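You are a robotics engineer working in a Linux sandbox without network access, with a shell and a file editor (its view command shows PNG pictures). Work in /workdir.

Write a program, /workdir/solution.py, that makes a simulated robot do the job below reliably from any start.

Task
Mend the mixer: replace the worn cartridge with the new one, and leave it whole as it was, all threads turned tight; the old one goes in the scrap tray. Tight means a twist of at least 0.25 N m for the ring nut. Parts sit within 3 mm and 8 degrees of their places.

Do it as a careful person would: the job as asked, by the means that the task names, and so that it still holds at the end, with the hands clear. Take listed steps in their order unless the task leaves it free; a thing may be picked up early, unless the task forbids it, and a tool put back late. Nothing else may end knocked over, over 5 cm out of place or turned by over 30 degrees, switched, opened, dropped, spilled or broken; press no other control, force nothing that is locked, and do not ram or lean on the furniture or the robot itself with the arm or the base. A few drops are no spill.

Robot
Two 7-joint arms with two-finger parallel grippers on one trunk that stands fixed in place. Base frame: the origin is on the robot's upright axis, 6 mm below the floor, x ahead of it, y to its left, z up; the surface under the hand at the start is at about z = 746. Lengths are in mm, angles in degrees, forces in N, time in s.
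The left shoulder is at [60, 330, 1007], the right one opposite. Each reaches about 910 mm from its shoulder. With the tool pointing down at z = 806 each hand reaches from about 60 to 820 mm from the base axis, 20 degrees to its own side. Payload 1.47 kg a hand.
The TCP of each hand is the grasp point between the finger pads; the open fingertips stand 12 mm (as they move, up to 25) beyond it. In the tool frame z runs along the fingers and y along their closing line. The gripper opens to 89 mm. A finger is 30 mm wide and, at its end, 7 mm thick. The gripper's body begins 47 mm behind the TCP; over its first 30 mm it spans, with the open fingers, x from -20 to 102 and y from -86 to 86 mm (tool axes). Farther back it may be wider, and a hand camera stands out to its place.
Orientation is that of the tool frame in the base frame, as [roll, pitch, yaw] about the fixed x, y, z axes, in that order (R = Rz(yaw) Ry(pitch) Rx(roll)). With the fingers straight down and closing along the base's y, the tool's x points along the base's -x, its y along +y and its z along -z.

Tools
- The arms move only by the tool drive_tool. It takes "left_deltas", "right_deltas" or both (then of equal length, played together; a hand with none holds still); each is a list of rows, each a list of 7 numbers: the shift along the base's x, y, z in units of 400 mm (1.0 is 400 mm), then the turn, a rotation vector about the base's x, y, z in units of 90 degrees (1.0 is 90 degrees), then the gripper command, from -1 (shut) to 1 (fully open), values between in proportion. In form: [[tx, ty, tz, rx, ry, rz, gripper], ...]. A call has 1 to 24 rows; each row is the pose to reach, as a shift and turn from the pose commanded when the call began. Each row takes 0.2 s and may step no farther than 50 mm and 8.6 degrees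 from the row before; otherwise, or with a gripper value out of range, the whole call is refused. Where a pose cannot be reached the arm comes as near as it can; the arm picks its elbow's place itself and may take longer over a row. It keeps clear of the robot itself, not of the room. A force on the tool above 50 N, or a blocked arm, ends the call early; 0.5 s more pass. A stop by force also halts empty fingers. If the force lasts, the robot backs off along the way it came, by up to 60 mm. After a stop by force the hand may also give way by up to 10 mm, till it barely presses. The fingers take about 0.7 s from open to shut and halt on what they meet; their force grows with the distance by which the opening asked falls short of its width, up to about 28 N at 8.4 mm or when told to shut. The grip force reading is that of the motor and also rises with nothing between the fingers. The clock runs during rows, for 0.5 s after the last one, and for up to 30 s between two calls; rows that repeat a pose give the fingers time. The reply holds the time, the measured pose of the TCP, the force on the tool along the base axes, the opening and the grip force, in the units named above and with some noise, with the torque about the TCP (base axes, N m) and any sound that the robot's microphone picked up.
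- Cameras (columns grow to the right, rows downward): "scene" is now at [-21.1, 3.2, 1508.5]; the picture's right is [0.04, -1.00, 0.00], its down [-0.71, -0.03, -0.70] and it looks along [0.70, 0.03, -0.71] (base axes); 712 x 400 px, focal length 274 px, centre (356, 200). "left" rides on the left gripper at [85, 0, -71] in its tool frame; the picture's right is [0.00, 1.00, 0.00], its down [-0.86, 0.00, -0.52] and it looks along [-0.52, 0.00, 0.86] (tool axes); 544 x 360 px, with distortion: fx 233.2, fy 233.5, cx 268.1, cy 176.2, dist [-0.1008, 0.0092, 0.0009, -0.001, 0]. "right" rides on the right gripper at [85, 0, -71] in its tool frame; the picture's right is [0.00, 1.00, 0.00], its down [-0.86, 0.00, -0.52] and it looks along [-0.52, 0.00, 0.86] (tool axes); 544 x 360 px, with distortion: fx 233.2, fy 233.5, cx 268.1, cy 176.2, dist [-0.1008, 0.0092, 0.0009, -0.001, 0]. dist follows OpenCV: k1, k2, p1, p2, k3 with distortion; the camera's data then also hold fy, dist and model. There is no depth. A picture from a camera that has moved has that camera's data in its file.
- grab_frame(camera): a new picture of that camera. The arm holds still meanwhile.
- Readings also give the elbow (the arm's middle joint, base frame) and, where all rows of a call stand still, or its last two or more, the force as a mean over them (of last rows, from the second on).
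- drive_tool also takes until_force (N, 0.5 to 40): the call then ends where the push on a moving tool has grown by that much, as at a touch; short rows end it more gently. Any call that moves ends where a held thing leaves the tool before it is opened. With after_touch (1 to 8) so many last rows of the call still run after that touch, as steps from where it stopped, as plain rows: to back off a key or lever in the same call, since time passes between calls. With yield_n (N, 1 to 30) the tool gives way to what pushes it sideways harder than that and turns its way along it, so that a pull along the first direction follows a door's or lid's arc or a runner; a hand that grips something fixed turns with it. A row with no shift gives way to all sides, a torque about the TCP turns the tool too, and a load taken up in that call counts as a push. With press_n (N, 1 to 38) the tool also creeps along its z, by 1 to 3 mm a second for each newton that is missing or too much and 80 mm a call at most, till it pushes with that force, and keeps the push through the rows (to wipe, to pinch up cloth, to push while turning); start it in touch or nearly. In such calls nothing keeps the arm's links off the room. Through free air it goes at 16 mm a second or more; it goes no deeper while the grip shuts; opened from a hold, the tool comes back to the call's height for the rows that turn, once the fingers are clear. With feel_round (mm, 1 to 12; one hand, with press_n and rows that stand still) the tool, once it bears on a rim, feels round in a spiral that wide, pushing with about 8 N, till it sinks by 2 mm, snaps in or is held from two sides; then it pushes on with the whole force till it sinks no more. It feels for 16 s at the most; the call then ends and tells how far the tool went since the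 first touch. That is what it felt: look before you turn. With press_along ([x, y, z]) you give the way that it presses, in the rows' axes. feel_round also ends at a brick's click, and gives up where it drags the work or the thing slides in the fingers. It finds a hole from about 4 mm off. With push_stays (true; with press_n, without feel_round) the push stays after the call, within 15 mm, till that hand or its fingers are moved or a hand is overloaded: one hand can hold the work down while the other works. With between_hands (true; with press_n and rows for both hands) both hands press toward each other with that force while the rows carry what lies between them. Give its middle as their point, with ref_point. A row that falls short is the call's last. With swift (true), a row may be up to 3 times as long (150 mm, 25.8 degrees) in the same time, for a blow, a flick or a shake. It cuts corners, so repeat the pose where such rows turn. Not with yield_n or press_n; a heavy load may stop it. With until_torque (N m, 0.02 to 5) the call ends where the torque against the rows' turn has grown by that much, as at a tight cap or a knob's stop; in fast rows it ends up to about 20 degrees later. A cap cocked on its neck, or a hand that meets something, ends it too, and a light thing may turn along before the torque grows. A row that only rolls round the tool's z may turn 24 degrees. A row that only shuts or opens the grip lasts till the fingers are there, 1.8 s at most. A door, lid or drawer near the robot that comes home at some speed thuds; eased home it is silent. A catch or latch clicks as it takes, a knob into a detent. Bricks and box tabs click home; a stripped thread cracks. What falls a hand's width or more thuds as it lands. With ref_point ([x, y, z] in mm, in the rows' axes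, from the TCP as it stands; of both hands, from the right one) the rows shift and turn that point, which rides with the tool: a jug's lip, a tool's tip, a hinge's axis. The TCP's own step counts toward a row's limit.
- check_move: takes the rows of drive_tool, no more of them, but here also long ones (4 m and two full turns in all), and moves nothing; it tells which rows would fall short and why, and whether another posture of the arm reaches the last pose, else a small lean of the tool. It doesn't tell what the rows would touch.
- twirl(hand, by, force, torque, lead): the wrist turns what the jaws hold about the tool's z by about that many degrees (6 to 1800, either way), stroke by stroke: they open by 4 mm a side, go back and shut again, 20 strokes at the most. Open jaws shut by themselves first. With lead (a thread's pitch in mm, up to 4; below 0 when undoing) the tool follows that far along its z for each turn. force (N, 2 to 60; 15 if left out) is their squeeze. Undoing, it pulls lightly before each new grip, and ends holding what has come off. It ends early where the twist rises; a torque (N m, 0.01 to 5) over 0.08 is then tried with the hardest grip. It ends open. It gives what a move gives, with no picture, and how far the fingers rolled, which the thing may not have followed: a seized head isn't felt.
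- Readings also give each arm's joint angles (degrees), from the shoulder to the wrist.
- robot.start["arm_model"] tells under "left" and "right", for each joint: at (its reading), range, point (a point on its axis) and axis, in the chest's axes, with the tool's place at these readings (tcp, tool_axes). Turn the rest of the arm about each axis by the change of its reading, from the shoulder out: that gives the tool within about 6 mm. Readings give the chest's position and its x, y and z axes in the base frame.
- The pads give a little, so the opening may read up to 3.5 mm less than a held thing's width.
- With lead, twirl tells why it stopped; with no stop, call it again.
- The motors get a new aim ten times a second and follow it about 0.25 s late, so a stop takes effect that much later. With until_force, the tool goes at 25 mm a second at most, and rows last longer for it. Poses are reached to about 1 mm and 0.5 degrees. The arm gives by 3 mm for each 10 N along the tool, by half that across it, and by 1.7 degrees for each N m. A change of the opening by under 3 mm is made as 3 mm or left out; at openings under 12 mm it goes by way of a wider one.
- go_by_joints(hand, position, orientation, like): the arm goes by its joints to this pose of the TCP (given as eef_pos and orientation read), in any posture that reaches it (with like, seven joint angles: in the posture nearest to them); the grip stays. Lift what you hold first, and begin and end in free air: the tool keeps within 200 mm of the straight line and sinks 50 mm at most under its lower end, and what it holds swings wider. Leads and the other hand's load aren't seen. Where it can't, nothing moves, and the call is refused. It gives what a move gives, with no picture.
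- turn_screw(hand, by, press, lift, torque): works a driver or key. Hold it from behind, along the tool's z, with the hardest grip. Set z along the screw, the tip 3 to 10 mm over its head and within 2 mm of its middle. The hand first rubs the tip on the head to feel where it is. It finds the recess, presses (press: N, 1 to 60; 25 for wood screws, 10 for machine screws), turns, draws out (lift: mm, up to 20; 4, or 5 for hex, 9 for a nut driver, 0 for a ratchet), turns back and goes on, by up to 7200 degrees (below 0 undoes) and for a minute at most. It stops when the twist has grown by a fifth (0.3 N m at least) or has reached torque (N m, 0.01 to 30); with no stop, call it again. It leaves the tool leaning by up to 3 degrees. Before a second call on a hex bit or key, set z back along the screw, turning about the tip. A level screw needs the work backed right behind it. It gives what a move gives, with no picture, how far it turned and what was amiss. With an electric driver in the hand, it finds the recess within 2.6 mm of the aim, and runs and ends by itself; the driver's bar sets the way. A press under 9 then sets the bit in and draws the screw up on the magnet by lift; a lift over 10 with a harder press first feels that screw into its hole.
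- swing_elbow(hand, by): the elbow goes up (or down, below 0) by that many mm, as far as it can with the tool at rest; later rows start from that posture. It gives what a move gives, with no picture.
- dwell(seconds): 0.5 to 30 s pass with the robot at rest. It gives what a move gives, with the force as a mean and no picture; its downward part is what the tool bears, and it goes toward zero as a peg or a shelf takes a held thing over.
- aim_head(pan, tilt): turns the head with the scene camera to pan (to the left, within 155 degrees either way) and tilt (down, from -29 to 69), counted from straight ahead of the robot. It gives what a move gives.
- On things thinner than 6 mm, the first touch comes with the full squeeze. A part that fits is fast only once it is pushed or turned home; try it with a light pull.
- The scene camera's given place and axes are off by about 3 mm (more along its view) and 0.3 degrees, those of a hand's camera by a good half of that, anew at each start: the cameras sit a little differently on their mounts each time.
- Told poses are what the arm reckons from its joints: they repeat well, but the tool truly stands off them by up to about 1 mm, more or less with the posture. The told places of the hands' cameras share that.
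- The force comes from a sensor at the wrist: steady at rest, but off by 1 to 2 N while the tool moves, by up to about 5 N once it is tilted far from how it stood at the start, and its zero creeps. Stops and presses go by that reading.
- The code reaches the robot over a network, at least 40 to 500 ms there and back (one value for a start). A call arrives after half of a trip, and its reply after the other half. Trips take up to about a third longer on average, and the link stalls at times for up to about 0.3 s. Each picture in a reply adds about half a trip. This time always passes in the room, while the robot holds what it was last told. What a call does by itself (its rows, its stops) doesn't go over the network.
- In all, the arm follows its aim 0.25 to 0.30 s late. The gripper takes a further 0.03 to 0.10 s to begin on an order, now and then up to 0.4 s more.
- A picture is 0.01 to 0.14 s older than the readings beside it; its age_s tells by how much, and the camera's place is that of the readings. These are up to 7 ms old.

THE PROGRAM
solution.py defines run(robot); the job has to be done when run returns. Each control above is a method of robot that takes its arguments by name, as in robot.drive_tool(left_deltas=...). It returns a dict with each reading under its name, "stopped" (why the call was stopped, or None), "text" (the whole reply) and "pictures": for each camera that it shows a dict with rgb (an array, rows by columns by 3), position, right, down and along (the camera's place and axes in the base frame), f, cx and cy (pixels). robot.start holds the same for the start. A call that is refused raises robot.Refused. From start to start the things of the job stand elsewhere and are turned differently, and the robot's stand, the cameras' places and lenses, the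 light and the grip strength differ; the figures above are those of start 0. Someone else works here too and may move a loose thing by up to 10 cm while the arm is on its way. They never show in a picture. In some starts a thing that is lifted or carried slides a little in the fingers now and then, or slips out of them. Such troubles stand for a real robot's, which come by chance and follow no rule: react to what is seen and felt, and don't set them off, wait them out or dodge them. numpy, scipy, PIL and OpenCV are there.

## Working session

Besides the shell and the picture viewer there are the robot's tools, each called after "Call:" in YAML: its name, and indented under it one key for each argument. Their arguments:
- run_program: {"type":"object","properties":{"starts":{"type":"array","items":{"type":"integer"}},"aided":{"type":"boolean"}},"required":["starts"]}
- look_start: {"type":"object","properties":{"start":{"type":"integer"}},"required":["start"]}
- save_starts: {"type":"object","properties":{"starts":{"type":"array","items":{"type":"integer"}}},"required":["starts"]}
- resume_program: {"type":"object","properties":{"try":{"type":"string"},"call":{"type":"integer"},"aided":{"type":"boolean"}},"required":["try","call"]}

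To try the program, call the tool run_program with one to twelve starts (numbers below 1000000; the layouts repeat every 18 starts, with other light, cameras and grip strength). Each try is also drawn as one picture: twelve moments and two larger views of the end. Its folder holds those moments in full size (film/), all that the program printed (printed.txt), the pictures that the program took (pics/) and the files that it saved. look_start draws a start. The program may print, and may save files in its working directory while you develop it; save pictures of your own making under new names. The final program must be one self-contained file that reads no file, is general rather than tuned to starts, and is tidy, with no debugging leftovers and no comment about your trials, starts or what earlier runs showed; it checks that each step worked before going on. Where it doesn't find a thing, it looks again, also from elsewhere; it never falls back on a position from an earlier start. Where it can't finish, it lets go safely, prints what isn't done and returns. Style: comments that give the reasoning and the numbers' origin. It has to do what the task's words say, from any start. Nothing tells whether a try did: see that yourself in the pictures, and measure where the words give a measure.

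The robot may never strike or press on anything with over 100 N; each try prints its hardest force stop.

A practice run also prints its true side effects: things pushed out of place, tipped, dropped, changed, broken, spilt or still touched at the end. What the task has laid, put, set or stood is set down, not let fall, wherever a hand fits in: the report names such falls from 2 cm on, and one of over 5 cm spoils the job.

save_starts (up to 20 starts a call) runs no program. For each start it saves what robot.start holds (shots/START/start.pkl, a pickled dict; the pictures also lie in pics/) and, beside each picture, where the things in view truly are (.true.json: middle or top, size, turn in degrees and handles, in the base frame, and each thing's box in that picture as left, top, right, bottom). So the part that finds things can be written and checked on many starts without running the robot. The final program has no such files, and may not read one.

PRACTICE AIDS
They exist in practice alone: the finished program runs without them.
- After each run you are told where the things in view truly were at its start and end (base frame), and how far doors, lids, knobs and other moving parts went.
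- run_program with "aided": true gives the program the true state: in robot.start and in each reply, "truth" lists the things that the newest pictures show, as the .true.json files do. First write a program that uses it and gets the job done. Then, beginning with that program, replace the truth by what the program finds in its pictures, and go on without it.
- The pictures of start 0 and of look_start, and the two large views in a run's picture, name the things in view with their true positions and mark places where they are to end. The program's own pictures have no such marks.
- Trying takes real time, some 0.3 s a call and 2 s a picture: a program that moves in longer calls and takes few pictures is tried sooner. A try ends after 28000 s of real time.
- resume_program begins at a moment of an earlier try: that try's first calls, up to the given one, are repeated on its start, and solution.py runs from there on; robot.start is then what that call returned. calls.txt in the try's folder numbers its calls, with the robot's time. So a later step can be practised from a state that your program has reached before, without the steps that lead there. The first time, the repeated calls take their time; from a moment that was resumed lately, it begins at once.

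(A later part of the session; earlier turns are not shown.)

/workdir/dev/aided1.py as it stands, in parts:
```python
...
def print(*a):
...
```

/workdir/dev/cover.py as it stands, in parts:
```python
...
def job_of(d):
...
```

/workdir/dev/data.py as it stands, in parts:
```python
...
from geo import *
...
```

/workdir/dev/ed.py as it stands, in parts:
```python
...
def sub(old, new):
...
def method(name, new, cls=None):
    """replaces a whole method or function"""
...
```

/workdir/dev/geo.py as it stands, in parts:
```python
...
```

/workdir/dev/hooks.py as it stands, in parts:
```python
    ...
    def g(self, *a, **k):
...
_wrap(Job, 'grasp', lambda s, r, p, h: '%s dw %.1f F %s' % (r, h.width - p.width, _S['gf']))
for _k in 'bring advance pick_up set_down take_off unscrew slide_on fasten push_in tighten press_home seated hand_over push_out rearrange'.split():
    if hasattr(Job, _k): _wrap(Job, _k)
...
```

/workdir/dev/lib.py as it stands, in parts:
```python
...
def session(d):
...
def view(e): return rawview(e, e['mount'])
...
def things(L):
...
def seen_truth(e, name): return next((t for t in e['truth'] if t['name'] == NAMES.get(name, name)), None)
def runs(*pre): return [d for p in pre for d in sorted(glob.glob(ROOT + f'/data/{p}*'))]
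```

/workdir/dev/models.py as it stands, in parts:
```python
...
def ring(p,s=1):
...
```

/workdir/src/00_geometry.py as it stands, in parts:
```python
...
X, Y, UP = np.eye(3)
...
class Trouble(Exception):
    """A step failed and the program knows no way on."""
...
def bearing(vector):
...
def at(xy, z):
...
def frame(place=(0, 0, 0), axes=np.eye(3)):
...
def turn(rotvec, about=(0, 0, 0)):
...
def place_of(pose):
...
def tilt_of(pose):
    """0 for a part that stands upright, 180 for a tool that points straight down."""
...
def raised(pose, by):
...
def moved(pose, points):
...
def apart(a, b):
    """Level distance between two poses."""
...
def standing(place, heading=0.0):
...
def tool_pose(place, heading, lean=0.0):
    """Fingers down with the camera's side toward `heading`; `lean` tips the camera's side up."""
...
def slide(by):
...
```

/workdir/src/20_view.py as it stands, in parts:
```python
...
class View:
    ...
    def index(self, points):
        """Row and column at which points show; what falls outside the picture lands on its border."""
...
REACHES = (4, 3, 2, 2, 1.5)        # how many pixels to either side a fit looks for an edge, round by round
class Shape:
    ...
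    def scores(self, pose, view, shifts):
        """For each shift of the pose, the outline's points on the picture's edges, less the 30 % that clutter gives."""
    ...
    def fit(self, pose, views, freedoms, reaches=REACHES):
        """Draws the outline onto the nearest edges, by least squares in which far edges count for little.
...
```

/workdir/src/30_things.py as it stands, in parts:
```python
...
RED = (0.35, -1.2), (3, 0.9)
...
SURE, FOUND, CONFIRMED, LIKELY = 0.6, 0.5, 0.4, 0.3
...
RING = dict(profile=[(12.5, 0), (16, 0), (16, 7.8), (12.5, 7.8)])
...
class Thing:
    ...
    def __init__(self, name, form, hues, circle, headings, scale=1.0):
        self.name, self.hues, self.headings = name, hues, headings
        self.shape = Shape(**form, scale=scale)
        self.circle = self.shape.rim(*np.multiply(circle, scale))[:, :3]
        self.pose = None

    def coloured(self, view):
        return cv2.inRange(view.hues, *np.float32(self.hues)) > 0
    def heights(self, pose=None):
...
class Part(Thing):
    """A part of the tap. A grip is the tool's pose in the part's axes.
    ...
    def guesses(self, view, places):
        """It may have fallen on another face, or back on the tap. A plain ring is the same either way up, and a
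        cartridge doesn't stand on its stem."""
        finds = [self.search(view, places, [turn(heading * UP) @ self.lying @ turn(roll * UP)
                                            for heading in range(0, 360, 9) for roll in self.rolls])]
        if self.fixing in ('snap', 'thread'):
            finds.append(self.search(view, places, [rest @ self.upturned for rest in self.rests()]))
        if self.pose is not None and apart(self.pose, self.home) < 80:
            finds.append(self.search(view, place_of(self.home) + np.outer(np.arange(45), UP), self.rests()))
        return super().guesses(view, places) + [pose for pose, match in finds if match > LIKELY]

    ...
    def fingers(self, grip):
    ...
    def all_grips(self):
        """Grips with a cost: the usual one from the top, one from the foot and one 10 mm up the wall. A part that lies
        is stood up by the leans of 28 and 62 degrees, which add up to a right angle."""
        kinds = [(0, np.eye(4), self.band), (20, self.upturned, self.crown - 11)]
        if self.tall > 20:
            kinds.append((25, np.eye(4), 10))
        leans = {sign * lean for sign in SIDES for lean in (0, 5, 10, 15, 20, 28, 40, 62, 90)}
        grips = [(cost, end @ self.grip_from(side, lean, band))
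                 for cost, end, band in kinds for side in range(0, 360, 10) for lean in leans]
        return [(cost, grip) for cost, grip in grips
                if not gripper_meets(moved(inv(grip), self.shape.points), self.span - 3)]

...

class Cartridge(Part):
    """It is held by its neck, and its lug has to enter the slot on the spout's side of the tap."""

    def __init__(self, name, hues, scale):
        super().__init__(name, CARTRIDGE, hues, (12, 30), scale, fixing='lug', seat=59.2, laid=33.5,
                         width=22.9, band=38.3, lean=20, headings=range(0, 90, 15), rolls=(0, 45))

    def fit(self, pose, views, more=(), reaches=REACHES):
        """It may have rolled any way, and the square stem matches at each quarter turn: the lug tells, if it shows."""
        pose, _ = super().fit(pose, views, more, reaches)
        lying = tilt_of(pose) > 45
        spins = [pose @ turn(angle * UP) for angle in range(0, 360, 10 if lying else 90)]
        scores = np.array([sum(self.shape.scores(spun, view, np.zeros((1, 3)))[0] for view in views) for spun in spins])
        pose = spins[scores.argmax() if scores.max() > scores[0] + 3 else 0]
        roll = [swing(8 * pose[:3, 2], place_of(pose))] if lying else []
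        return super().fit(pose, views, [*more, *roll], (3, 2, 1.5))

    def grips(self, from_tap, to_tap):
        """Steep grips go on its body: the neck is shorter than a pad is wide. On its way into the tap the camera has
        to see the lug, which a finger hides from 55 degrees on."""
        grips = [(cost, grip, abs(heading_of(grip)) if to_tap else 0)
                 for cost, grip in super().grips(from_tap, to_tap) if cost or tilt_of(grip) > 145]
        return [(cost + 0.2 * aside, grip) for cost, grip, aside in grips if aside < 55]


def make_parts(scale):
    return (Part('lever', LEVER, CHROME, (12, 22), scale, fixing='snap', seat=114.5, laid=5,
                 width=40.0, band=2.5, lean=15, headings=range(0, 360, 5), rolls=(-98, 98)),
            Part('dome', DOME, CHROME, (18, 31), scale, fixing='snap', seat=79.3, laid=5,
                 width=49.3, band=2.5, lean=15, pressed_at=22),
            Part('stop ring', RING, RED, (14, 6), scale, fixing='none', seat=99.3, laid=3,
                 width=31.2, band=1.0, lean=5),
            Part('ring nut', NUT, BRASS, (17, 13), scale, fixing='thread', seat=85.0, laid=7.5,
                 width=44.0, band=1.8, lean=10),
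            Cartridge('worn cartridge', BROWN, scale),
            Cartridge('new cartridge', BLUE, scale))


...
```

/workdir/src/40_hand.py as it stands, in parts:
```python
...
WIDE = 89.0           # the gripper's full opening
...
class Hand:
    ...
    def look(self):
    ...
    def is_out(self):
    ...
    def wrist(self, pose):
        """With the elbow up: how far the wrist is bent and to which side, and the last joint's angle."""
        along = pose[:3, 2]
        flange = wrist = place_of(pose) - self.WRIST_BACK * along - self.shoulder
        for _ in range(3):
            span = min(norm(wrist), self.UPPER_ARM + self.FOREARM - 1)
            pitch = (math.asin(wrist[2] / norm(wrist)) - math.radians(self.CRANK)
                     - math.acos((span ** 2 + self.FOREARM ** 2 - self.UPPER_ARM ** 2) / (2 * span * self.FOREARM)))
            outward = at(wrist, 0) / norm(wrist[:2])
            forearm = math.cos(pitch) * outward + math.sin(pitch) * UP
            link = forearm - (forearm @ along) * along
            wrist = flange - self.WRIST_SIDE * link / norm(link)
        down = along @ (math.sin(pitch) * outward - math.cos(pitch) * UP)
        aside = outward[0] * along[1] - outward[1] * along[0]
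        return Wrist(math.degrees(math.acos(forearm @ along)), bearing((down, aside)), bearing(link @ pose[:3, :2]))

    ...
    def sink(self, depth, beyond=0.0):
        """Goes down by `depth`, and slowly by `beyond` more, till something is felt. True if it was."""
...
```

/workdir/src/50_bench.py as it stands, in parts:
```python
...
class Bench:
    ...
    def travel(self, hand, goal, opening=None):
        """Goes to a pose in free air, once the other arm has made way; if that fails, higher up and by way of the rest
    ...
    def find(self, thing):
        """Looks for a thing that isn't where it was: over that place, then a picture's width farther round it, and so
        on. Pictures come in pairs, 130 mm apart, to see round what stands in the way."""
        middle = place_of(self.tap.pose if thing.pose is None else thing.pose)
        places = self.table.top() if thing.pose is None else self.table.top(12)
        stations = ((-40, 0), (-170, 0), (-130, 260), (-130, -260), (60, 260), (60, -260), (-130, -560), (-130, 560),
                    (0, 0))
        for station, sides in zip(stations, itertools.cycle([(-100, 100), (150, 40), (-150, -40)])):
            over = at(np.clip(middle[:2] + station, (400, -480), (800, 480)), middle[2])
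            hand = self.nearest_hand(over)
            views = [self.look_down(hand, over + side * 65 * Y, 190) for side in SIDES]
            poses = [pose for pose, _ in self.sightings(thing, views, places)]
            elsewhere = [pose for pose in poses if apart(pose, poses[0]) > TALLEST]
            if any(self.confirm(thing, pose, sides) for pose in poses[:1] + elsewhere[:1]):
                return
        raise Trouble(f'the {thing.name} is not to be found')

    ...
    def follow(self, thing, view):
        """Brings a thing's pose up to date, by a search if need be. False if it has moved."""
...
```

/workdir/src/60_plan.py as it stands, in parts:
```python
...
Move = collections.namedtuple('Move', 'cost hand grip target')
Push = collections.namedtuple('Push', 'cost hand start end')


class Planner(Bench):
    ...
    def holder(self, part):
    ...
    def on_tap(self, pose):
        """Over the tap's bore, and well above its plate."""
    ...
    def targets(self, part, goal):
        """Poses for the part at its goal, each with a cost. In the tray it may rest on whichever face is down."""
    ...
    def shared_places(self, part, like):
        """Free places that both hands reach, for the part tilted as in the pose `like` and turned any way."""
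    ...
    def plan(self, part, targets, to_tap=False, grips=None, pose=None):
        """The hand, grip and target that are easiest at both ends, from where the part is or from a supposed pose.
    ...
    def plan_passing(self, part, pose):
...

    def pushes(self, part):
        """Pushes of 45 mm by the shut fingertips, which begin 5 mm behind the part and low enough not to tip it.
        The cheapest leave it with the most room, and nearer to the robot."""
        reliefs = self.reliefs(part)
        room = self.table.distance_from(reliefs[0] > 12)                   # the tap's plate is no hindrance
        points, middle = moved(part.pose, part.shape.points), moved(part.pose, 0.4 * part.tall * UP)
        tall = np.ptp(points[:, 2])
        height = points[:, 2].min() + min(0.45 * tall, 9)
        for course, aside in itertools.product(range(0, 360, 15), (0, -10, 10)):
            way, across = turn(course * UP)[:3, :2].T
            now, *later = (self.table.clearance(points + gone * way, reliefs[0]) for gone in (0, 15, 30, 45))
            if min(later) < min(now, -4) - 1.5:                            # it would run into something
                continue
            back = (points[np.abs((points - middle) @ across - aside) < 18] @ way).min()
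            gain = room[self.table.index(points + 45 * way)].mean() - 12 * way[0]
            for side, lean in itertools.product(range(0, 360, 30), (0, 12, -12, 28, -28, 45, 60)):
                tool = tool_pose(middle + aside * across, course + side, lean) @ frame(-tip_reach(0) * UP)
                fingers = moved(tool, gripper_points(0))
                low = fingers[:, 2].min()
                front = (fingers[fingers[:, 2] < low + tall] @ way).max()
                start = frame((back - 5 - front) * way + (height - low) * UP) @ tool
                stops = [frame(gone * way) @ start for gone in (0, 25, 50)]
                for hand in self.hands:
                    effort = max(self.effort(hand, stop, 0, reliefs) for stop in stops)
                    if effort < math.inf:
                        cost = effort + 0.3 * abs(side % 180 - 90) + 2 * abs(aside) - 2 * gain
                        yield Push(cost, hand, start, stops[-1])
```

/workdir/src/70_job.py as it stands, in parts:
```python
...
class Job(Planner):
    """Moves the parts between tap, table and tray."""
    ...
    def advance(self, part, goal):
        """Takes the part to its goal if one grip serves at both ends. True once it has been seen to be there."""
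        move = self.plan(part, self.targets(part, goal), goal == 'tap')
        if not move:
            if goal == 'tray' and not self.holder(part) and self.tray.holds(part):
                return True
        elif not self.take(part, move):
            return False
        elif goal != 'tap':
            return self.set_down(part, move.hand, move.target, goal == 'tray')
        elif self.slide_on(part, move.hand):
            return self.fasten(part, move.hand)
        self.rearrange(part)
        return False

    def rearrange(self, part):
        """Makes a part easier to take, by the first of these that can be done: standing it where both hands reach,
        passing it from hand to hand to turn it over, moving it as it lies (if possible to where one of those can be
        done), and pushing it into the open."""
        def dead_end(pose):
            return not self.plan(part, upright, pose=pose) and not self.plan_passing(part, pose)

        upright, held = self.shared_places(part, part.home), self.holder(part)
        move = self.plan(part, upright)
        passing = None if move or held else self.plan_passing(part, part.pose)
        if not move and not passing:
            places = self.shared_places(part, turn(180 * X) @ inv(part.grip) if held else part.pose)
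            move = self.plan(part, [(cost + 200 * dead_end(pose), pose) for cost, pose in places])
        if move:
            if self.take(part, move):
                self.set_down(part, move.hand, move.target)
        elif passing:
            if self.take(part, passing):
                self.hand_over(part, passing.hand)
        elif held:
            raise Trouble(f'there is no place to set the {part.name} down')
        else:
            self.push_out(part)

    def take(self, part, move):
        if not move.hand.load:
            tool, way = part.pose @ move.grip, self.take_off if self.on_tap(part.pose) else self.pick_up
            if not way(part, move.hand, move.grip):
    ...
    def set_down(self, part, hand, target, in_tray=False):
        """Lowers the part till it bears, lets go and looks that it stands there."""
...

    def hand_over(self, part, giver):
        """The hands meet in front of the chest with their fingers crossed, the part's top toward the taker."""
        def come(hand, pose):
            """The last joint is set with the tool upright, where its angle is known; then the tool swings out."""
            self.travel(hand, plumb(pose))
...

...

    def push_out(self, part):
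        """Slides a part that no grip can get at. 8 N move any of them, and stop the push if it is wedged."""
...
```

View /workdir/pics/m.png

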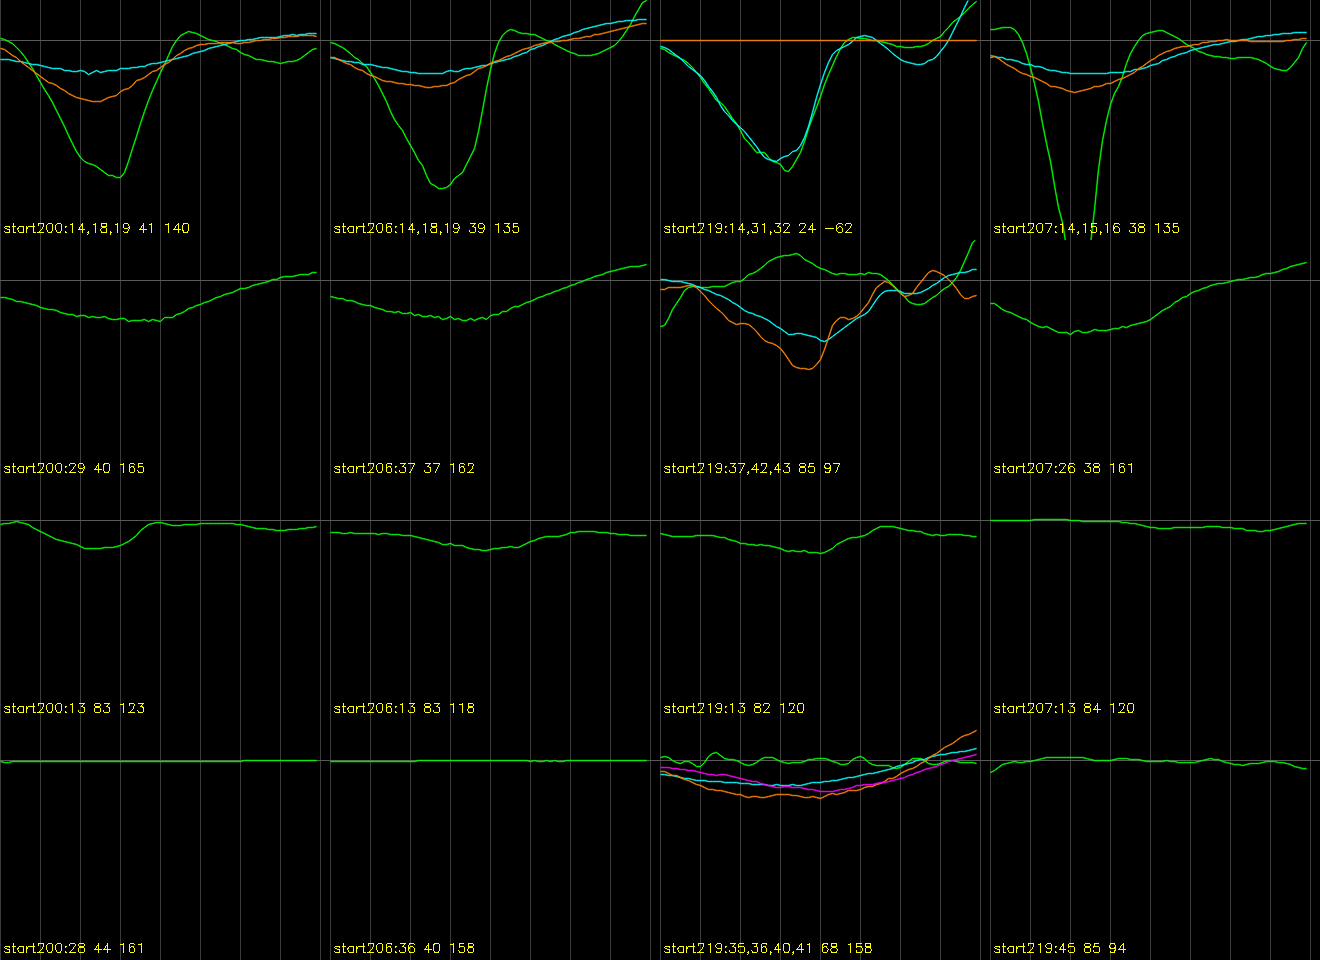

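```bash
cd /workdir && for s in 200 206 204 211; do echo == $s; grep -n "stop ring" runs/041_start$s/log.txt | sed -n '/bring stop/,$p' | grep -v "check" | cut -c1-170 | sed 's/  */ /g' | awk '{k=$4" "$7; if ($4=="plan" && $7=="None") {n++; next}; if(n){print "   (" n " x None)"; n=0}; print}' | head -42; done; cat dev/cover.py
```

```text
== 200
39: 215 c 82 p14 bring stop ring None 
40: 231 c 91 p17 plan stop ring right cost 135 side 180 lean 62 -> [454. 144. 751.7] h0.0 t90.0 
44: 255 c105 p19 grasp stop ring True dw 0.3 F 28.4 
45: 255 c105 p19 pick_up stop ring True 
46: 265 c108 p20 regard stop ring m0.81 d[-1.9 -0. 4. ] rot[-0. 3.3 0. ] ERR [ 2.5 -0.6 -1.2] yaw -1.0 truetilt 90 
49: 272 c113 p21 set_down stop ring True 
50: 272 c113 p21 plan stop ring None 
51: 272 c113 p21 plan stop ring None 
52: 272 c113 p21 plan stop ring left cost 155 side 180 lean 62 -> [445. 150. 736.2] h87.6 t0.0 
53: 272 c113 p21 plan stop ring None 
54: 272 c113 p21 plan stop ring None 
55: 272 c113 p21 plan stop ring left cost 158 side 180 lean 62 -> [445. 150. 736.2] h87.6 t0.0 
56: 272 c113 p21 plan stop ring left cost 129 side 180 lean 62 -> [445. 150. 736.2] h87.6 t0.0 
57: 272 c113 p21 plan stop ring right cost 133 side 180 lean 62 -> [442. 156. 736.2] h177.6 t0.0 
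58: 272 c113 p21 plan stop ring right cost 134 side 180 lean 62 -> [442. 156. 736.2] h177.6 t0.0 
59: 272 c113 p21 plan stop ring right cost 136 side 180 lean 62 -> [442. 156. 736.2] h177.6 t0.0 
60: 272 c113 p21 plan stop ring left cost 159 side 180 lean 62 -> [445. 150. 736.2] h87.6 t0.0 
61: 272 c113 p21 plan stop ring left cost 128 side 180 lean 62 -> [445. 150. 736.2] h87.6 t0.0 
62: 272 c113 p21 plan stop ring left cost 127 side 180 lean 62 -> [445. 150. 736.2] h87.6 t0.0 
63: 272 c113 p21 plan stop ring None 
64: 272 c113 p21 plan stop ring None 
65: 272 c113 p21 plan stop ring None 
66: 272 c113 p21 plan stop ring None 
67: 272 c113 p21 plan stop ring left cost 17 side 180 lean 90 -> [445. 150. 751.7] h-0.1 t90.0 
71: 301 c127 p23 grasp stop ring True dw -0.0 F 27.6 
72: 301 c127 p23 pick_up stop ring True 
73: 302 c129 p24 regard stop ring m0.87 d[0.6 0. 0. ] rot[0. 0. 0.] ERR [ 1.2 -0.4 0.9] yaw -76.7 truetilt 90 
76: 309 c134 p25 set_down stop ring True 
77: 309 c134 p25 rearrange stop ring None (4s cpu)
78: 309 c134 p25 plan stop ring left cost 155 side 180 lean 62 -> [445. 150. 736.2] h87.6 t0.0 
82: 323 c145 p27 grasp stop ring True dw 0.3 F 27.8 
83: 323 c145 p27 pick_up stop ring True 
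84: 331 c148 p28 regard stop ring m0.85 d[ 0.4 -0.1 -0. ] rot[ 0. -0. -0.] ERR [-0.1 0.9 0.8] yaw -180.0 truetilt 179 
87: 338 c153 p29 set_down stop ring True 
88: 338 c153 p29 rearrange stop ring None 
100: raise Trouble(str(_TRUTH['hot stop ring']['tilt']))
102:KeyError: 'hot stop ring'
== 206
39: 237 c 85 p14 bring stop ring None 
40: 255 c 94 p17 plan stop ring right cost 132 side 180 lean 62 -> [466. 138. 752.3] h0.0 t90.0 
44: 285 c109 p19 grasp stop ring True dw 0.2 F 28.4 
45: 285 c109 p19 pick_up stop ring True 
46: 294 c112 p20 regard stop ring m0.88 d[-3. 0. 3.7] rot[-0. 6.4 0. ] ERR [ 4.3 0.4 -1.9] yaw -1.1 truetilt 90 
49: 303 c117 p21 set_down stop ring True 
50: 303 c117 p21 plan stop ring None 
51: 303 c117 p21 plan stop ring None 
52: 303 c117 p21 plan stop ring None 
53: 303 c117 p21 plan stop ring None 
54: 303 c117 p21 plan stop ring None 
55: 303 c117 p21 plan stop ring None 
56: 303 c117 p21 plan stop ring left cost 126 side 180 lean 62 -> [460. 135. 736.6] h92.3 t0.0 
57: 303 c117 p21 plan stop ring left cost 127 side 180 lean 62 -> [460. 135. 736.6] h92.3 t0.0 
58: 303 c117 p21 plan stop ring right cost 131 side 180 lean 62 -> [457. 144. 736.6] h-177.7 t0.0 
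59: 303 c117 p21 plan stop ring right cost 133 side 180 lean 62 -> [457. 144. 736.6] h-177.7 t0.0 
60: 303 c117 p21 plan stop ring right cost 134 side 180 lean 62 -> [457. 144. 736.6] h-177.7 t0.0 
61: 303 c117 p21 plan stop ring None 
62: 303 c117 p21 plan stop ring None 
63: 303 c117 p21 plan stop ring left cost 126 side 180 lean 62 -> [460. 135. 736.6] h92.3 t0.0 
64: 303 c117 p21 plan stop ring left cost 125 side 180 lean 62 -> [460. 135. 736.6] h92.3 t0.0 
65: 303 c117 p21 plan stop ring left cost 154 side 180 lean 62 -> [460. 135. 736.6] h92.3 t0.0 
66: 303 c117 p21 plan stop ring left cost 153 side 180 lean 62 -> [460. 135. 736.6] h92.3 t0.0 
67: 303 c117 p21 plan stop ring left cost 16 side 180 lean 90 -> [466. 138. 752.3] h-30.2 t90.0 
71: 339 c132 p23 grasp stop ring True dw -0.1 F 28.3 
72: 339 c132 p23 pick_up stop ring True 
73: 344 c134 p24 regard stop ring m0.84 d[ 0.8 -0. -0. ] rot[ 0. -0. -0.] ERR [-0. -0.8 1.3] yaw -23.8 truetilt 90 
76: 352 c139 p25 set_down stop ring True 
77: 352 c139 p25 rearrange stop ring None 
78: 352 c139 p25 plan stop ring None 
79: 352 c139 p25 plan stop ring None 
80: 352 c139 p25 plan stop ring left cost 153 side 180 lean 62 -> [460. 135. 736.6] h92.3 t0.0 
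81: 352 c139 p25 plan stop ring None 
82: 352 c139 p25 plan stop ring None 
83: 352 c139 p25 plan stop ring None 
84: 352 c139 p25 plan stop ring None 
85: 352 c139 p25 plan stop ring left cost 126 side 180 lean 62 -> [460. 135. 736.6] h92.3 t0.0 
86: 352 c139 p25 plan stop ring left cost 127 side 180 lean 62 -> [460. 135. 736.6] h92.3 t0.0 
87: 352 c139 p25 plan stop ring right cost 131 side 180 lean 62 -> [457. 144. 736.6] h-177.7 t0.0 
88: 352 c139 p25 plan stop ring right cost 133 side 180 lean 62 -> [457. 144. 736.6] h-177.7 t0.0 
89: 352 c139 p25 plan stop ring right cost 134 side 180 lean 62 -> [457. 144. 736.6] h-177.7 t0.0 
90: 352 c139 p25 plan stop ring None 
== 204
39: 203 c 89 p14 bring stop ring None 
40: 238 c104 p18 plan stop ring None 
== 211
39: 202 c 84 p14 bring stop ring None 
40: 218 c 93 p17 plan stop ring right cost 135 side 180 lean 62 -> [490. 111. 755.4] h0.0 t90.0 
44: 240 c106 p19 grasp stop ring True dw 0.1 F 28.2 
45: 240 c106 p19 pick_up stop ring True 
46: 249 c109 p20 regard stop ring m0.82 d[ 1.1 -0.1 -0. ] rot[ 0. 0. -0.] ERR [0.7 1.5 1.6] yaw 58.0 truetilt 90 
49: 256 c114 p21 set_down stop ring True 
50: 256 c114 p21 plan stop ring None 
51: 256 c114 p21 plan stop ring None 
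52: 256 c114 p21 plan stop ring None 
53: 256 c114 p21 plan stop ring None 
54: 256 c114 p21 plan stop ring None 
55: 256 c114 p21 plan stop ring None 
56: 256 c114 p21 plan stop ring None 
57: 256 c114 p21 plan stop ring None 
58: 256 c114 p21 plan stop ring None 
59: 256 c114 p21 plan stop ring None 
60: 256 c114 p21 plan stop ring left cost 130 side 180 lean 62 -> [481. 120. 738.6] h-116.4 t0.0 
61: 256 c114 p21 plan stop ring right cost 136 side 180 lean 62 -> [481. 120. 738.6] h153.6 t0.0 
62: 256 c114 p21 plan stop ring right cost 137 side 180 lean 62 -> [481. 120. 738.6] h153.6 t0.0 
63: 256 c114 p21 plan stop ring left cost 155 side 180 lean 62 -> [481. 120. 738.6] h-116.4 t0.0 
64: 256 c114 p21 plan stop ring left cost 124 side 180 lean 62 -> [481. 120. 738.6] h-116.4 t0.0 
65: 256 c114 p21 plan stop ring left cost 123 side 180 lean 62 -> [481. 120. 738.6] h-116.4 t0.0 
66: 256 c114 p21 plan stop ring left cost 122 side 180 lean 62 -> [481. 120. 738.6] h-116.4 t0.0 
67: 256 c114 p21 plan stop ring None 
68: 256 c114 p21 plan stop ring None 
69: 256 c114 p21 plan stop ring left cost 22 side 170 lean 90 -> [484. 120. 755.4] h-66.7 t90.0 
73: 289 c129 p23 grasp stop ring True dw 0.9 F 27.7 
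74: 289 c129 p23 pick_up stop ring True 
75: 295 c131 p24 regard stop ring m0.82 d[-0.1 -0. -0. ] rot[-0. 0. -0.] ERR [-0.9 -0.2 -0.4] yaw 57.8 truetilt 90 
78: 301 c136 p25 set_down stop ring True 
79: 301 c136 p25 rearrange stop ring None (4s cpu)
80: 301 c136 p25 plan stop ring left cost 122 side 180 lean 62 -> [481. 120. 738.6] h-116.4 t0.0 
84: 314 c145 p27 grasp stop ring True dw 0.1 F 27.4 
85: 314 c145 p27 pick_up stop ring True 
87: 319 c146 p27 set_down stop ring RAISED Lost()
88: 319 c146 p27 rearrange stop ring RAISED Lost()
"""planning coverage for fallen parts"""
from lib import *
import random, time
class R: pass
def job_of(d):
    L=session(d); r=R(); r.start=pickle.load(open(ROOT+'/shots/0/start.pkl','rb')); j=Job(r)
    e=next(e for e in L if 'new cartridge' in e['poses']); j.table.level=e['level']; j.table.chart([view(x) for x in L[:6]])
    T=things(L); j.tap,j.tray,j.fitter=T['tap'],T['scrap tray'],j.hands[1]
    for n,t in T.items():
        t.pose=np.array(e['poses'][n])
        if isinstance(t,Part):
            t.home=raised(np.array(e['poses']['tap']),t.seat)
            if n!='new cartridge': t.pose=t.home
    for t in T.values(): j.table.enter(t)
    return j,T
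def sample(j,T,name,face):
    order=['lever','dome','stop ring','ring nut','worn cartridge']
    for k,n in enumerate(order): T[n].pose=T[n].home if k>order.index(name) else standing((300,600,j.table.level))
    p=T[name]; rel=cv2.erode(j.table.relief([p]),disc(3))
    while True:
        r,a=random.uniform(40,100),random.uniform(-130,130)
        P=frame(moved(j.tap.pose@turn(a*UP),r*X))@turn(random.uniform(0,360)*UP)@p.faces()[face]
        c=j.table.clearance(moved(P,p.shape.points),rel)
        if c>-7.5: p.pose=raised(P,3.7*(c<-3)); return p
if __name__=='__main__':
    random.seed(int(sys.argv[1])); F=[]; C=collections.defaultdict(collections.Counter)
    for d in runs('028')[int(sys.argv[1])%2::2]:
        j,T=job_of(d); out=[]
        j.take=lambda p,m: True
        j.hand_over=lambda p,h: out.append('pass')
        j.set_down=lambda p,h,t,*a: out.append('up' if tilt_of(t)<5 else 'aslies')
        def push(p):
            c,h,a,b=min(j.pushes(p),key=lambda x:x[0],default=[math.inf]*4)
            if c==math.inf: out.append('FAIL')
            else: out.append('push'); p.pose=frame(0.9*(place_of(b)-place_of(a)))@p.pose
        j.push_out=push
        for name,face in (('lever',0),('lever',1),('dome',0),('dome',1),('stop ring',0),('ring nut',2),('worn cartridge',1)):
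            for _ in range(4):
                p=sample(j,T,name,face)
                if name=='lever' and face==1: p.pose=p.pose@turn(random.choice((-98,98))*UP)
                out.clear()
                while len(out)<4 and (not out or out[-1]=='push'): j.rearrange(p)
                C[name,face]['+'.join(out)]+=1
                if out[-1] in('FAIL','push'): F.append((d,name,{n:t.pose for n,t in T.items()})); print(d[-3:],name,face,place_of(inv(j.tap.pose)@p.pose).round(),round(heading_of(inv(j.tap.pose)@p.pose)))
    for k,v in C.items(): print(k,dict(v))
    pickle.dump(F,open(f'/tmp/fail{sys.argv[1]}.pkl','wb'))
```

```bash
cd /workdir && cp -r src old/src_before_ring
cd dev && python3 - <<'EOF'
from ed import *
sub('''        self.pose = None

    def coloured''','''        self.pose, self.strayed = None, False

    def coloured''')
sub('''        """It may have fallen on another face, or back on the tap. A plain ring is the same either way up, and a
        cartridge doesn't stand on its stem."""''','''        """It may have fallen on another face, or back on the tap. The stop ring's outline is the same either way up,
        and a cartridge doesn't stand on its stem."""''')
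sub('''class Cartridge(Part):''','''class StopRing(Part):
    """Only a lead-in at the foot of its bore, 2.1 mm deep, tells its two faces apart."""

    def __init__(self, scale):
        super().__init__('stop ring', RING, RED, (14, 6), scale, fixing='none', seat=99.3, laid=3,
                         width=31.2, band=1.0, lean=5)

    def read_face(self, view):
        """Sets which face is up from a very close picture; False if that doesn't show the ring. The bore's far wall
        darkens evenly on the way down, but by a third at once where a lead-in ends."""
        shifts = np.array([(x, y, 0) for x, y in itertools.product(np.arange(-6, 6, 0.5), repeat=2)])
        upright = standing(at(place_of(self.pose), self.heights().min()))
        pose, match = self.fit(frame(shifts[self.shape.scores(upright, view, shifts).argmax()]) @ upright, [view],
                               [slide(UP)], (6, *REACHES))
        wall = np.array([moved(pose @ turn((bearing(place_of(pose) - view.eye) + angle) * UP), at(self.bore * X, 0))
                         for angle in range(-45, 46)])
        above, below, deeper = (view.rgb[view.index(wall + (self.tall - depth) * UP)].mean() + 1
                                for depth in (1.3, 2.8, 4.3))
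        if match > CONFIRMED:
            self.pose = pose @ self.upturned if below / above < 0.83 * deeper / below else pose
        return match > CONFIRMED


class Cartridge(Part):''')
sub('''                         width=31.2, band=1.0, lean=5)

    def read_face''','''                         width=31.2, band=1.0, lean=5)
        self.bore = self.shape.profile[:, 0].min()

    def read_face''')
sub('''            Part('stop ring', RING, RED, (14, 6), scale, fixing='none', seat=99.3, laid=3,
                 width=31.2, band=1.0, lean=5),
''','''            StopRing(scale),
''')
EOF
cat > t33.py <<'EOF'
from lib import *
import random
for a in sys.argv[1:]:
  for d in runs(a):
    L=session(d); out=[]
    for k,e in enumerate(L):
        if e['tag'].split('/')[-1].startswith(('peer','inspect')):
            T=things(L)['stop ring']; v=view(e); P=np.array(e['poses']['stop ring']); res=[]
            for _ in range(6):
                T.pose=frame(np.random.uniform(-1,1,3)*[3.5,3.5,2.5])@P
                ok=T.read_face(v); res.append('UF'[tilt_of(T.pose)>90] if ok else '-')
            pose=standing(at(place_of(T.pose),T.heights().min())); m=T.fit(pose,[v])[1]
            wall = np.array([moved(pose @ turn((bearing(place_of(pose) - v.eye) + angle) * UP), at(T.bore * X, 0)) for angle in range(-45, 46)])
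            A,B,C=(v.rgb[v.index(wall + (T.tall - depth) * UP)].mean() + 1 for depth in (1.3, 2.8, 4.3))
            out.append(f"{k}:{''.join(res)} m{m:.2f} r{B*B/A/C:.2f} tt{(seen_truth(e,'stop ring') or {}).get('tilt')}")
    print(d[-12:],' | '.join(out))
EOF
python3 t33.py 041
```

```text
041_start200 15:UUUUUU m0.59 r0.97 tt0 | 16:UUUUUU m0.76 r0.97 tt0 | 17:UUUUUU m0.74 r0.98 tt0 | 30:FFFFFF m0.68 r0.54 ttNone | 31:FFFFF- m0.13 r1.06 ttNone | 32:FFFFFF m0.62 r0.60 ttNone | 33:FFFFFF m0.79 r0.54 ttNone | 34:FFFFFF m0.73 r0.60 ttNone | 35:FFFFFF m0.66 r0.63 ttNone
041_start204 15:UUUUUU m0.63 r0.92 tt0 | 16:UUUUUU m0.53 r0.95 tt0 | 17:UUUU-U m0.59 r0.95 tt0 | 18:UUUUUU m0.65 r0.97 tt0
041_start206 15:UUUUUU m0.62 r0.94 tt0 | 16:UUUUUU m0.69 r0.96 tt0 | 17:UUUUUU m0.66 r0.99 tt0 | 38:FFFFFF m0.68 r0.57 ttNone | 39:FFFFFF m0.61 r0.60 ttNone | 40:FFFFFF m0.64 r0.60 ttNone | 41:FF--FF m0.68 r0.61 ttNone
041_start211 15:UUUUUU m0.49 r0.97 tt0 | 16:UUUUUU m0.65 r0.93 tt0 | 17:--U-UU m0.74 r0.93 tt0
```

```bash
cd /workdir/dev && python3 - <<'EOF'
from ed import *
method('read_face','''
    def read_face(self, view):
        """Sets which face is up from a very close picture; False if that doesn't show the ring. The bore's far wall
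        darkens evenly on the way down, but by 40 % at once where a lead-in ends; half of that counts."""
        steps, pose = np.arange(-5, 5, 0.5), standing(at(place_of(self.pose), self.heights().min()))
        shifts = np.array(list(itertools.product(steps, steps, range(-3, 4))))
        pose, match = self.fit(frame(shifts[self.shape.scores(pose, view, shifts).argmax()]) @ pose, [view], [slide(UP)])
        far = bearing(place_of(pose) - view.eye)
        wall = np.array([moved(pose @ turn((far + angle) * UP), self.bore * X) for angle in range(-45, 46)])
        above, below, deeper = (view.rgb[view.index(wall + (self.tall - depth) * UP)].mean() + 1
                                for depth in (1.3, 2.8, 4.3))
        if match > CONFIRMED:
            self.pose = pose @ self.upturned if below / above < 0.8 * deeper / below else pose
        return match > CONFIRMED
''')
sub('''        middle = place_of(self.tap.pose if thing.pose is None else thing.pose)
''','''        middle, thing.strayed = place_of(self.tap.pose if thing.pose is None else thing.pose), True
''')
sub('''        move = self.plan(part, self.targets(part, goal), goal == 'tap')
        if not move:''','''        if isinstance(part, StopRing) and part.strayed and not self.on_tap(part.pose):
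            self.inspect(part)
            return False
        move = self.plan(part, self.targets(part, goal), goal == 'tap')
        if not move:''')
method('rearrange','''
    def rearrange(self, part):
        """Makes a part easier to take, by the first of these that can be done: standing it where both hands reach,
        passing it from hand to hand to turn it over, moving it to where one of those is easiest, and pushing it into
        the open. It is moved as it lies; only what is too flat for two hands is turned over by way of its edge."""
        def onward(pose):
            move = self.plan(part, upright, pose=pose) or self.plan_passing(part, pose)
            return move.cost if move else 500

        upright, held = self.shared_places(part, part.home), self.holder(part)
        move = self.plan(part, upright)
        passing = None if move or held else self.plan_passing(part, part.pose)
        if not move and not passing:
            places = self.shared_places(part, turn(180 * X) @ inv(part.grip) if held else part.pose)
            places += [] if part.passing_grips else self.shared_places(part, part.lying)
            move = self.plan(part, [(cost + onward(pose), pose) for cost, pose in places])
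        if move:
            if self.take(part, move):
                self.set_down(part, move.hand, move.target)
        elif passing:
            if self.take(part, passing):
                self.hand_over(part, passing.hand)
        elif held:
            raise Trouble(f'there is no place to set the {part.name} down')
        else:
            self.push_out(part)
''')
sub('''    def hand_over(self''','''    def inspect(self, ring):
        """Sees whether a ring that had to be looked for has turned over. The camera has to come within 60 mm, for which
        the tool leans till its fingertips are as high. Where that has no room, the ring is first laid elsewhere."""
        top, reliefs, options = at(place_of(ring.pose), ring.heights().max()), self.reliefs(ring), []
        for hand, side in itertools.product(self.hands, range(0, 360, 15)):
            tool = tool_pose((0, 0, 0), side, -28)
            tool = frame(moved(standing(top, side), (36, 0, 48)) - place_of(tool @ hand.told_mount)) @ tool
            options.append((self.effort(hand, tool, WIDE, reliefs) - 15 * hand.is_out(), hand, tool))
        effort, hand, tool = min(options, key=lambda option: option[0])
        if effort == math.inf or abs(ring.pose[2, 2]) < 0.99 or self.holder(ring):
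            self.rearrange(ring)
            return
        self.travel(hand, raised(tool, 50), WIDE)
        if self.follow(ring, hand.look()) and not hand.sink(50) and ring.read_face(hand.look()):
            ring.strayed = False
        else:
            hand.misses.append(tool)

    def hand_over(self''')
EOF
sed -i "s/hand_over push_out rearrange'/hand_over push_out rearrange inspect'/" hooks.py; grep -n "inspect" hooks.py
```

```text
101:for _k in 'bring advance pick_up set_down take_off unscrew slide_on fasten push_in tighten press_home seated hand_over push_out rearrange inspect'.split():
```

```bash
cd /workdir/dev && python3 - <<'EOF'
from ed import *
sub('''            self.inspect(part)
            return False
''','''            self.inspect(part)
''')
method('inspect','''
    def inspect(self, ring):
        """Sees whether a ring that had to be looked for has turned over. If it is not lying flat, or the camera has no
        room there, it is first laid on a free place."""
        for _ in range(5):
            peek = min(self.peeks(ring), key=lambda peek: peek.cost, default=None)
            if not peek or self.holder(ring) or 8 < tilt_of(ring.pose) < 172:
                self.rearrange(ring)
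                continue
            _, hand, tool = peek
            self.travel(hand, raised(tool, 50), WIDE)
            if self.follow(ring, hand.look()) and not hand.sink(50) and ring.read_face(hand.look()):
                break
            hand.misses.append(tool)
        ring.strayed = False
''')
sub('''Push = collections.namedtuple('Push', 'cost hand start end')
''','''Push = collections.namedtuple('Push', 'cost hand start end')
Peek = collections.namedtuple('Peek', 'cost hand tool')
''')
sub('''    def pushes(self, part):''','''    def peeks(self, ring):
        """Poses with the camera 60 mm from the ring, where its lead-in is 5 pixels wide. The tool leans till the
        fingertips are as far over the table as the camera's housing."""
        top, reliefs = at(place_of(ring.pose), ring.heights().max()), self.reliefs(ring)
        for hand, side in itertools.product(self.hands, range(0, 360, 15)):
            tool = tool_pose(moved(standing(top, side), (36, 0, 48)), side, -28) @ frame(-place_of(hand.told_mount))
            effort = self.effort(hand, tool, WIDE, reliefs)
            if effort < math.inf:
                yield Peek(effort - 15 * hand.is_out(), hand, tool)

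    def pushes(self, part):''')
EOF
cat > t34.py <<'EOF'
"""planning coverage for the upturned ring"""
from cover import *
random.seed(int(sys.argv[1])); np.random.seed(int(sys.argv[1]))
for d in runs('034','040')[:18][int(sys.argv[1])::3]:
    j,T=job_of(d); L=session(d)
    e=[e for e in L if 'pick_up stop ring' in e['tag']][0]
    for n,t in T.items(): t.pose=np.array(e['poses'][n])
    p=T['stop ring']; parked=p.pose; res=[]
    j.take=lambda p,m: True
    def sd(p,h,t,*a):
        out.append(h.side[0]+'%.0f'%tilt_of(t)); p.pose=frame(np.random.uniform(-3,3,3)*[1,1,0])@turn(random.uniform(-5,5)*UP,place_of(t))@t
    j.set_down=sd
    def push(p):
        c,h,a,b=min(j.pushes(p),key=lambda x:x[0],default=[math.inf]*4)
        if c==math.inf: out.append('FAIL')
        else: out.append('push'); p.pose=frame(0.9*(place_of(b)-place_of(a)))@p.pose
    j.push_out=push
    for share in (0,0.4,0.7):
        p.pose=frame(at(share*(place_of(j.tap.pose)-place_of(parked)),0))@parked; out=[]
        while not list(j.peeks(p)) and len(out)<4: j.rearrange(p)
        out.append('peek%d'%len(list(j.peeks(p)))); p.pose=standing(place_of(p.pose))@p.upturned
        while tilt_of(p.pose)>10 and len(out)<9: j.rearrange(p)
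        res.append('+'.join(out))
    print(d[-3:],place_of(parked).round(),place_of(p.pose).round(),res,flush=True)
EOF
nproc; time (for k in 0 1 2; do python3 t34.py $k & done; wait)
```

```text
2
199 [526.  41. 742.] [634. 108. 750.] ['peek19+push+push+push+push+push+push+push+push', 'l0+peek22+push+push+push+push+push+push+push', 'FAIL+FAIL+FAIL+FAIL+peek0+FAIL+FAIL+FAIL+FAIL']
202 [553. 165. 736.] [667. 111. 744.] ['peek18+push+push+push+push+push+push+push+push', 'l0+peek31+push+push+push+push+push+push+push', 'FAIL+FAIL+FAIL+FAIL+peek0+FAIL+FAIL+FAIL+FAIL']Traceback (most recent call last):
  File "/workdir/dev/t34.py", line 22, in <module>
    while tilt_of(p.pose)>10 and len(out)<9: j.rearrange(p)
                                             ~~~~~~~~~~~^^^
  File "/workdir/src/70_job.py", line 97, in rearrange
    self.push_out(part)
    ~~~~~~~~~~~~~^^^^^^
  File "/workdir/dev/t34.py", line 14, in push
    c,h,a,b=min(j.pushes(p),key=lambda x:x[0],default=[math.inf]*4)
            ~~~^^^^^^^^^^^^^^^^^^^^^^^^^^^^^^^^^^^^^^^^^^^^^^^^^^^^
  File "/workdir/src/60_plan.py", line 138, in pushes
    effort = max(self.effort(hand, stop, 0, reliefs) for stop in stops)
  File "/workdir/src/60_plan.py", line 138, in <genexpr>
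    effort = max(self.effort(hand, stop, 0, reliefs) for stop in stops)
                 ~~~~~~~~~~~^^^^^^^^^^^^^^^^^^^^^^^^
  File "/workdir/src/60_plan.py", line 68, in effort
    wrist, spare = hand.wrist(tool), min(hand.spare_reach(tool), hand.spare_reach(raised(tool, rise)))
                   ~~~~~~~~~~^^^^^^
  File "/workdir/src/40_hand.py", line 105, in wrist
    - math.acos((span ** 2 + self.FOREARM ** 2 - self.UPPER_ARM ** 2) / (2 * span * self.FOREARM)))
      ~~~~~~~~~^^^^^^^^^^^^^^^^^^^^^^^^^^^^^^^^^^^^^^^^^^^^^^^^^^^^^^^^^^^^^^^^^^^^^^^^^^^^^^^^^^^
ValueError: math domain error
Traceback (most recent call last):
  File "/workdir/dev/t34.py", line 22, in <module>
    while tilt_of(p.pose)>10 and len(out)<9: j.rearrange(p)
                                             ~~~~~~~~~~~^^^
  File "/workdir/src/70_job.py", line 97, in rearrange
    self.push_out(part)
    ~~~~~~~~~~~~~^^^^^^
  File "/workdir/dev/t34.py", line 14, in push
    c,h,a,b=min(j.pushes(p),key=lambda x:x[0],default=[math.inf]*4)
            ~~~^^^^^^^^^^^^^^^^^^^^^^^^^^^^^^^^^^^^^^^^^^^^^^^^^^^^
  File "/workdir/src/60_plan.py", line 138, in pushes
    effort = max(self.effort(hand, stop, 0, reliefs) for stop in stops)
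  File "/workdir/src/60_plan.py", line 138, in <genexpr>
    effort = max(self.effort(hand, stop, 0, reliefs) for stop in stops)
                 ~~~~~~~~~~~^^^^^^^^^^^^^^^^^^^^^^^^
  File "/workdir/src/60_plan.py", line 68, in effort
    wrist, spare = hand.wrist(tool), min(hand.spare_reach(tool), hand.spare_reach(raised(tool, rise)))
                   ~~~~~~~~~~^^^^^^
  File "/workdir/src/40_hand.py", line 105, in wrist
    - math.acos((span ** 2 + self.FOREARM ** 2 - self.UPPER_ARM ** 2) / (2 * span * self.FOREARM)))
      ~~~~~~~~~^^^^^^^^^^^^^^^^^^^^^^^^^^^^^^^^^^^^^^^^^^^^^^^^^^^^^^^^^^^^^^^^^^^^^^^^^^^^^^^^^^^
ValueError: math domain error
Traceback (most recent call last):
  File "/workdir/dev/t34.py", line 22, in <module>
    while tilt_of(p.pose)>10 and len(out)<9: j.rearrange(p)
                                             ~~~~~~~~~~~^^^
  File "/workdir/src/70_job.py", line 97, in rearrange
    self.push_out(part)
    ~~~~~~~~~~~~~^^^^^^
  File "/workdir/dev/t34.py", line 14, in push
    c,h,a,b=min(j.pushes(p),key=lambda x:x[0],default=[math.inf]*4)
            ~~~^^^^^^^^^^^^^^^^^^^^^^^^^^^^^^^^^^^^^^^^^^^^^^^^^^^^
  File "/workdir/src/60_plan.py", line 138, in pushes
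    effort = max(self.effort(hand, stop, 0, reliefs) for stop in stops)
  File "/workdir/src/60_plan.py", line 138, in <genexpr>
    effort = max(self.effort(hand, stop, 0, reliefs) for stop in stops)
                 ~~~~~~~~~~~^^^^^^^^^^^^^^^^^^^^^^^^
  File "/workdir/src/60_plan.py", line 68, in effort
    wrist, spare = hand.wrist(tool), min(hand.spare_reach(tool), hand.spare_reach(raised(tool, rise)))
                   ~~~~~~~~~~^^^^^^
  File "/workdir/src/40_hand.py", line 105, in wrist
    - math.acos((span ** 2 + self.FOREARM ** 2 - self.UPPER_ARM ** 2) / (2 * span * self.FOREARM)))
      ~~~~~~~~~^^^^^^^^^^^^^^^^^^^^^^^^^^^^^^^^^^^^^^^^^^^^^^^^^^^^^^^^^^^^^^^^^^^^^^^^^^^^^^^^^^^
ValueError: math domain error

real	5m55.897s
user	7m10.773s
sys	0m0.811s
```

```bash
cd /workdir/dev && python3 - <<'EOF'
from ed import *
sub("span = min(norm(wrist), self.UPPER_ARM + self.FOREARM - 1)","span = np.clip(norm(wrist), self.FOREARM - self.UPPER_ARM + 1, self.FOREARM + self.UPPER_ARM - 1)")
sub("(20, self.upturned, self.crown - 11)]","(20, self.upturned, max(self.crown - 11, self.band))]")
EOF
sed -i "s/for share in (0,0.4,0.7)/for share in (0,0.3)/; s/    j.push_out=push/    j.push_out=lambda p: out.extend(['PUSH']*9)/" t34.py
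time (for k in 0 1 2; do OMP_NUM_THREADS=1 OPENBLAS_NUM_THREADS=1 timeout 550 python3 t34.py $k & done; wait)
```

```text
Traceback (most recent call last):
  File "/workdir/dev/t34.py", line 22, in <module>
    while tilt_of(p.pose)>10 and len(out)<9: j.rearrange(p)
                                             ~~~~~~~~~~~^^^
  File "/workdir/src/70_job.py", line 93, in rearrange
    self.hand_over(part, passing.hand)
    ~~~~~~~~~~~~~~^^^^^^^^^^^^^^^^^^^^
  File "/workdir/src/70_job.py", line 210, in hand_over
    tools = [meeting @ turn(spin * UP) @ part.grip for spin in range(0, 360, 10)]
             ~~~~~~~~~~~~~~~~~~~~~~~~~~^~~~~~~~~~~
ValueError: matmul: Input operand 1 does not have enough dimensions (has 0, gufunc core with signature (n?,k),(k,m?)->(n?,m?) requires 1)
Traceback (most recent call last):
  File "/workdir/dev/t34.py", line 22, in <module>
    while tilt_of(p.pose)>10 and len(out)<9: j.rearrange(p)
                                             ~~~~~~~~~~~^^^
  File "/workdir/src/70_job.py", line 93, in rearrange
    self.hand_over(part, passing.hand)
    ~~~~~~~~~~~~~~^^^^^^^^^^^^^^^^^^^^
  File "/workdir/src/70_job.py", line 210, in hand_over
    tools = [meeting @ turn(spin * UP) @ part.grip for spin in range(0, 360, 10)]
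             ~~~~~~~~~~~~~~~~~~~~~~~~~~^~~~~~~~~~~
ValueError: matmul: Input operand 1 does not have enough dimensions (has 0, gufunc core with signature (n?,k),(k,m?)->(n?,m?) requires 1)
Traceback (most recent call last):
  File "/workdir/dev/t34.py", line 22, in <module>
    while tilt_of(p.pose)>10 and len(out)<9: j.rearrange(p)
                                             ~~~~~~~~~~~^^^
  File "/workdir/src/70_job.py", line 93, in rearrange
    self.hand_over(part, passing.hand)
    ~~~~~~~~~~~~~~^^^^^^^^^^^^^^^^^^^^
  File "/workdir/src/70_job.py", line 210, in hand_over
    tools = [meeting @ turn(spin * UP) @ part.grip for spin in range(0, 360, 10)]
             ~~~~~~~~~~~~~~~~~~~~~~~~~~^~~~~~~~~~~
ValueError: matmul: Input operand 1 does not have enough dimensions (has 0, gufunc core with signature (n?,k),(k,m?)->(n?,m?) requires 1)

real	0m7.149s
user	0m12.906s
sys	0m0.240s
```

```bash
cd /workdir/dev && cat > t35.py <<'EOF'
from lib import *
for s in (0.95,1.0,1.05):
    p=make_parts(s)[2]
    print(s,len(p.passing_grips),sorted({(c,round(tilt_of(g)),round(g[2,3],1),round(g[2,0],2), round(p.fingers(g)[:,2].max(),1)) for c,g in p.passing_grips}))
EOF
python3 t35.py
```

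```text
0.95 144 [(20, 28, np.float64(-22.3), np.float64(-0.47), np.float64(6.4)), (20, 28, np.float64(-22.3), np.float64(0.47), np.float64(6.4)), (20, 40, np.float64(-22.0), np.float64(-0.64), np.float64(6.4)), (20, 40, np.float64(-22.0), np.float64(0.64), np.float64(12.4))]
1.0 144 [(20, 28, np.float64(-21.9), np.float64(-0.47), np.float64(6.8)), (20, 28, np.float64(-21.9), np.float64(0.47), np.float64(6.8)), (20, 40, np.float64(-21.6), np.float64(-0.64), np.float64(6.8)), (20, 40, np.float64(-21.6), np.float64(0.64), np.float64(12.8))]
1.05 216 [(20, 20, np.float64(-20.9), np.float64(-0.34), np.float64(7.1)), (20, 20, np.float64(-20.9), np.float64(0.34), np.float64(7.1)), (20, 28, np.float64(-21.4), np.float64(-0.47), np.float64(7.1)), (20, 28, np.float64(-21.4), np.float64(0.47), np.float64(7.1)), (20, 40, np.float64(-21.2), np.float64(-0.64), np.float64(7.1)), (20, 40, np.float64(-21.2), np.float64(0.64), np.float64(13.2))]
```

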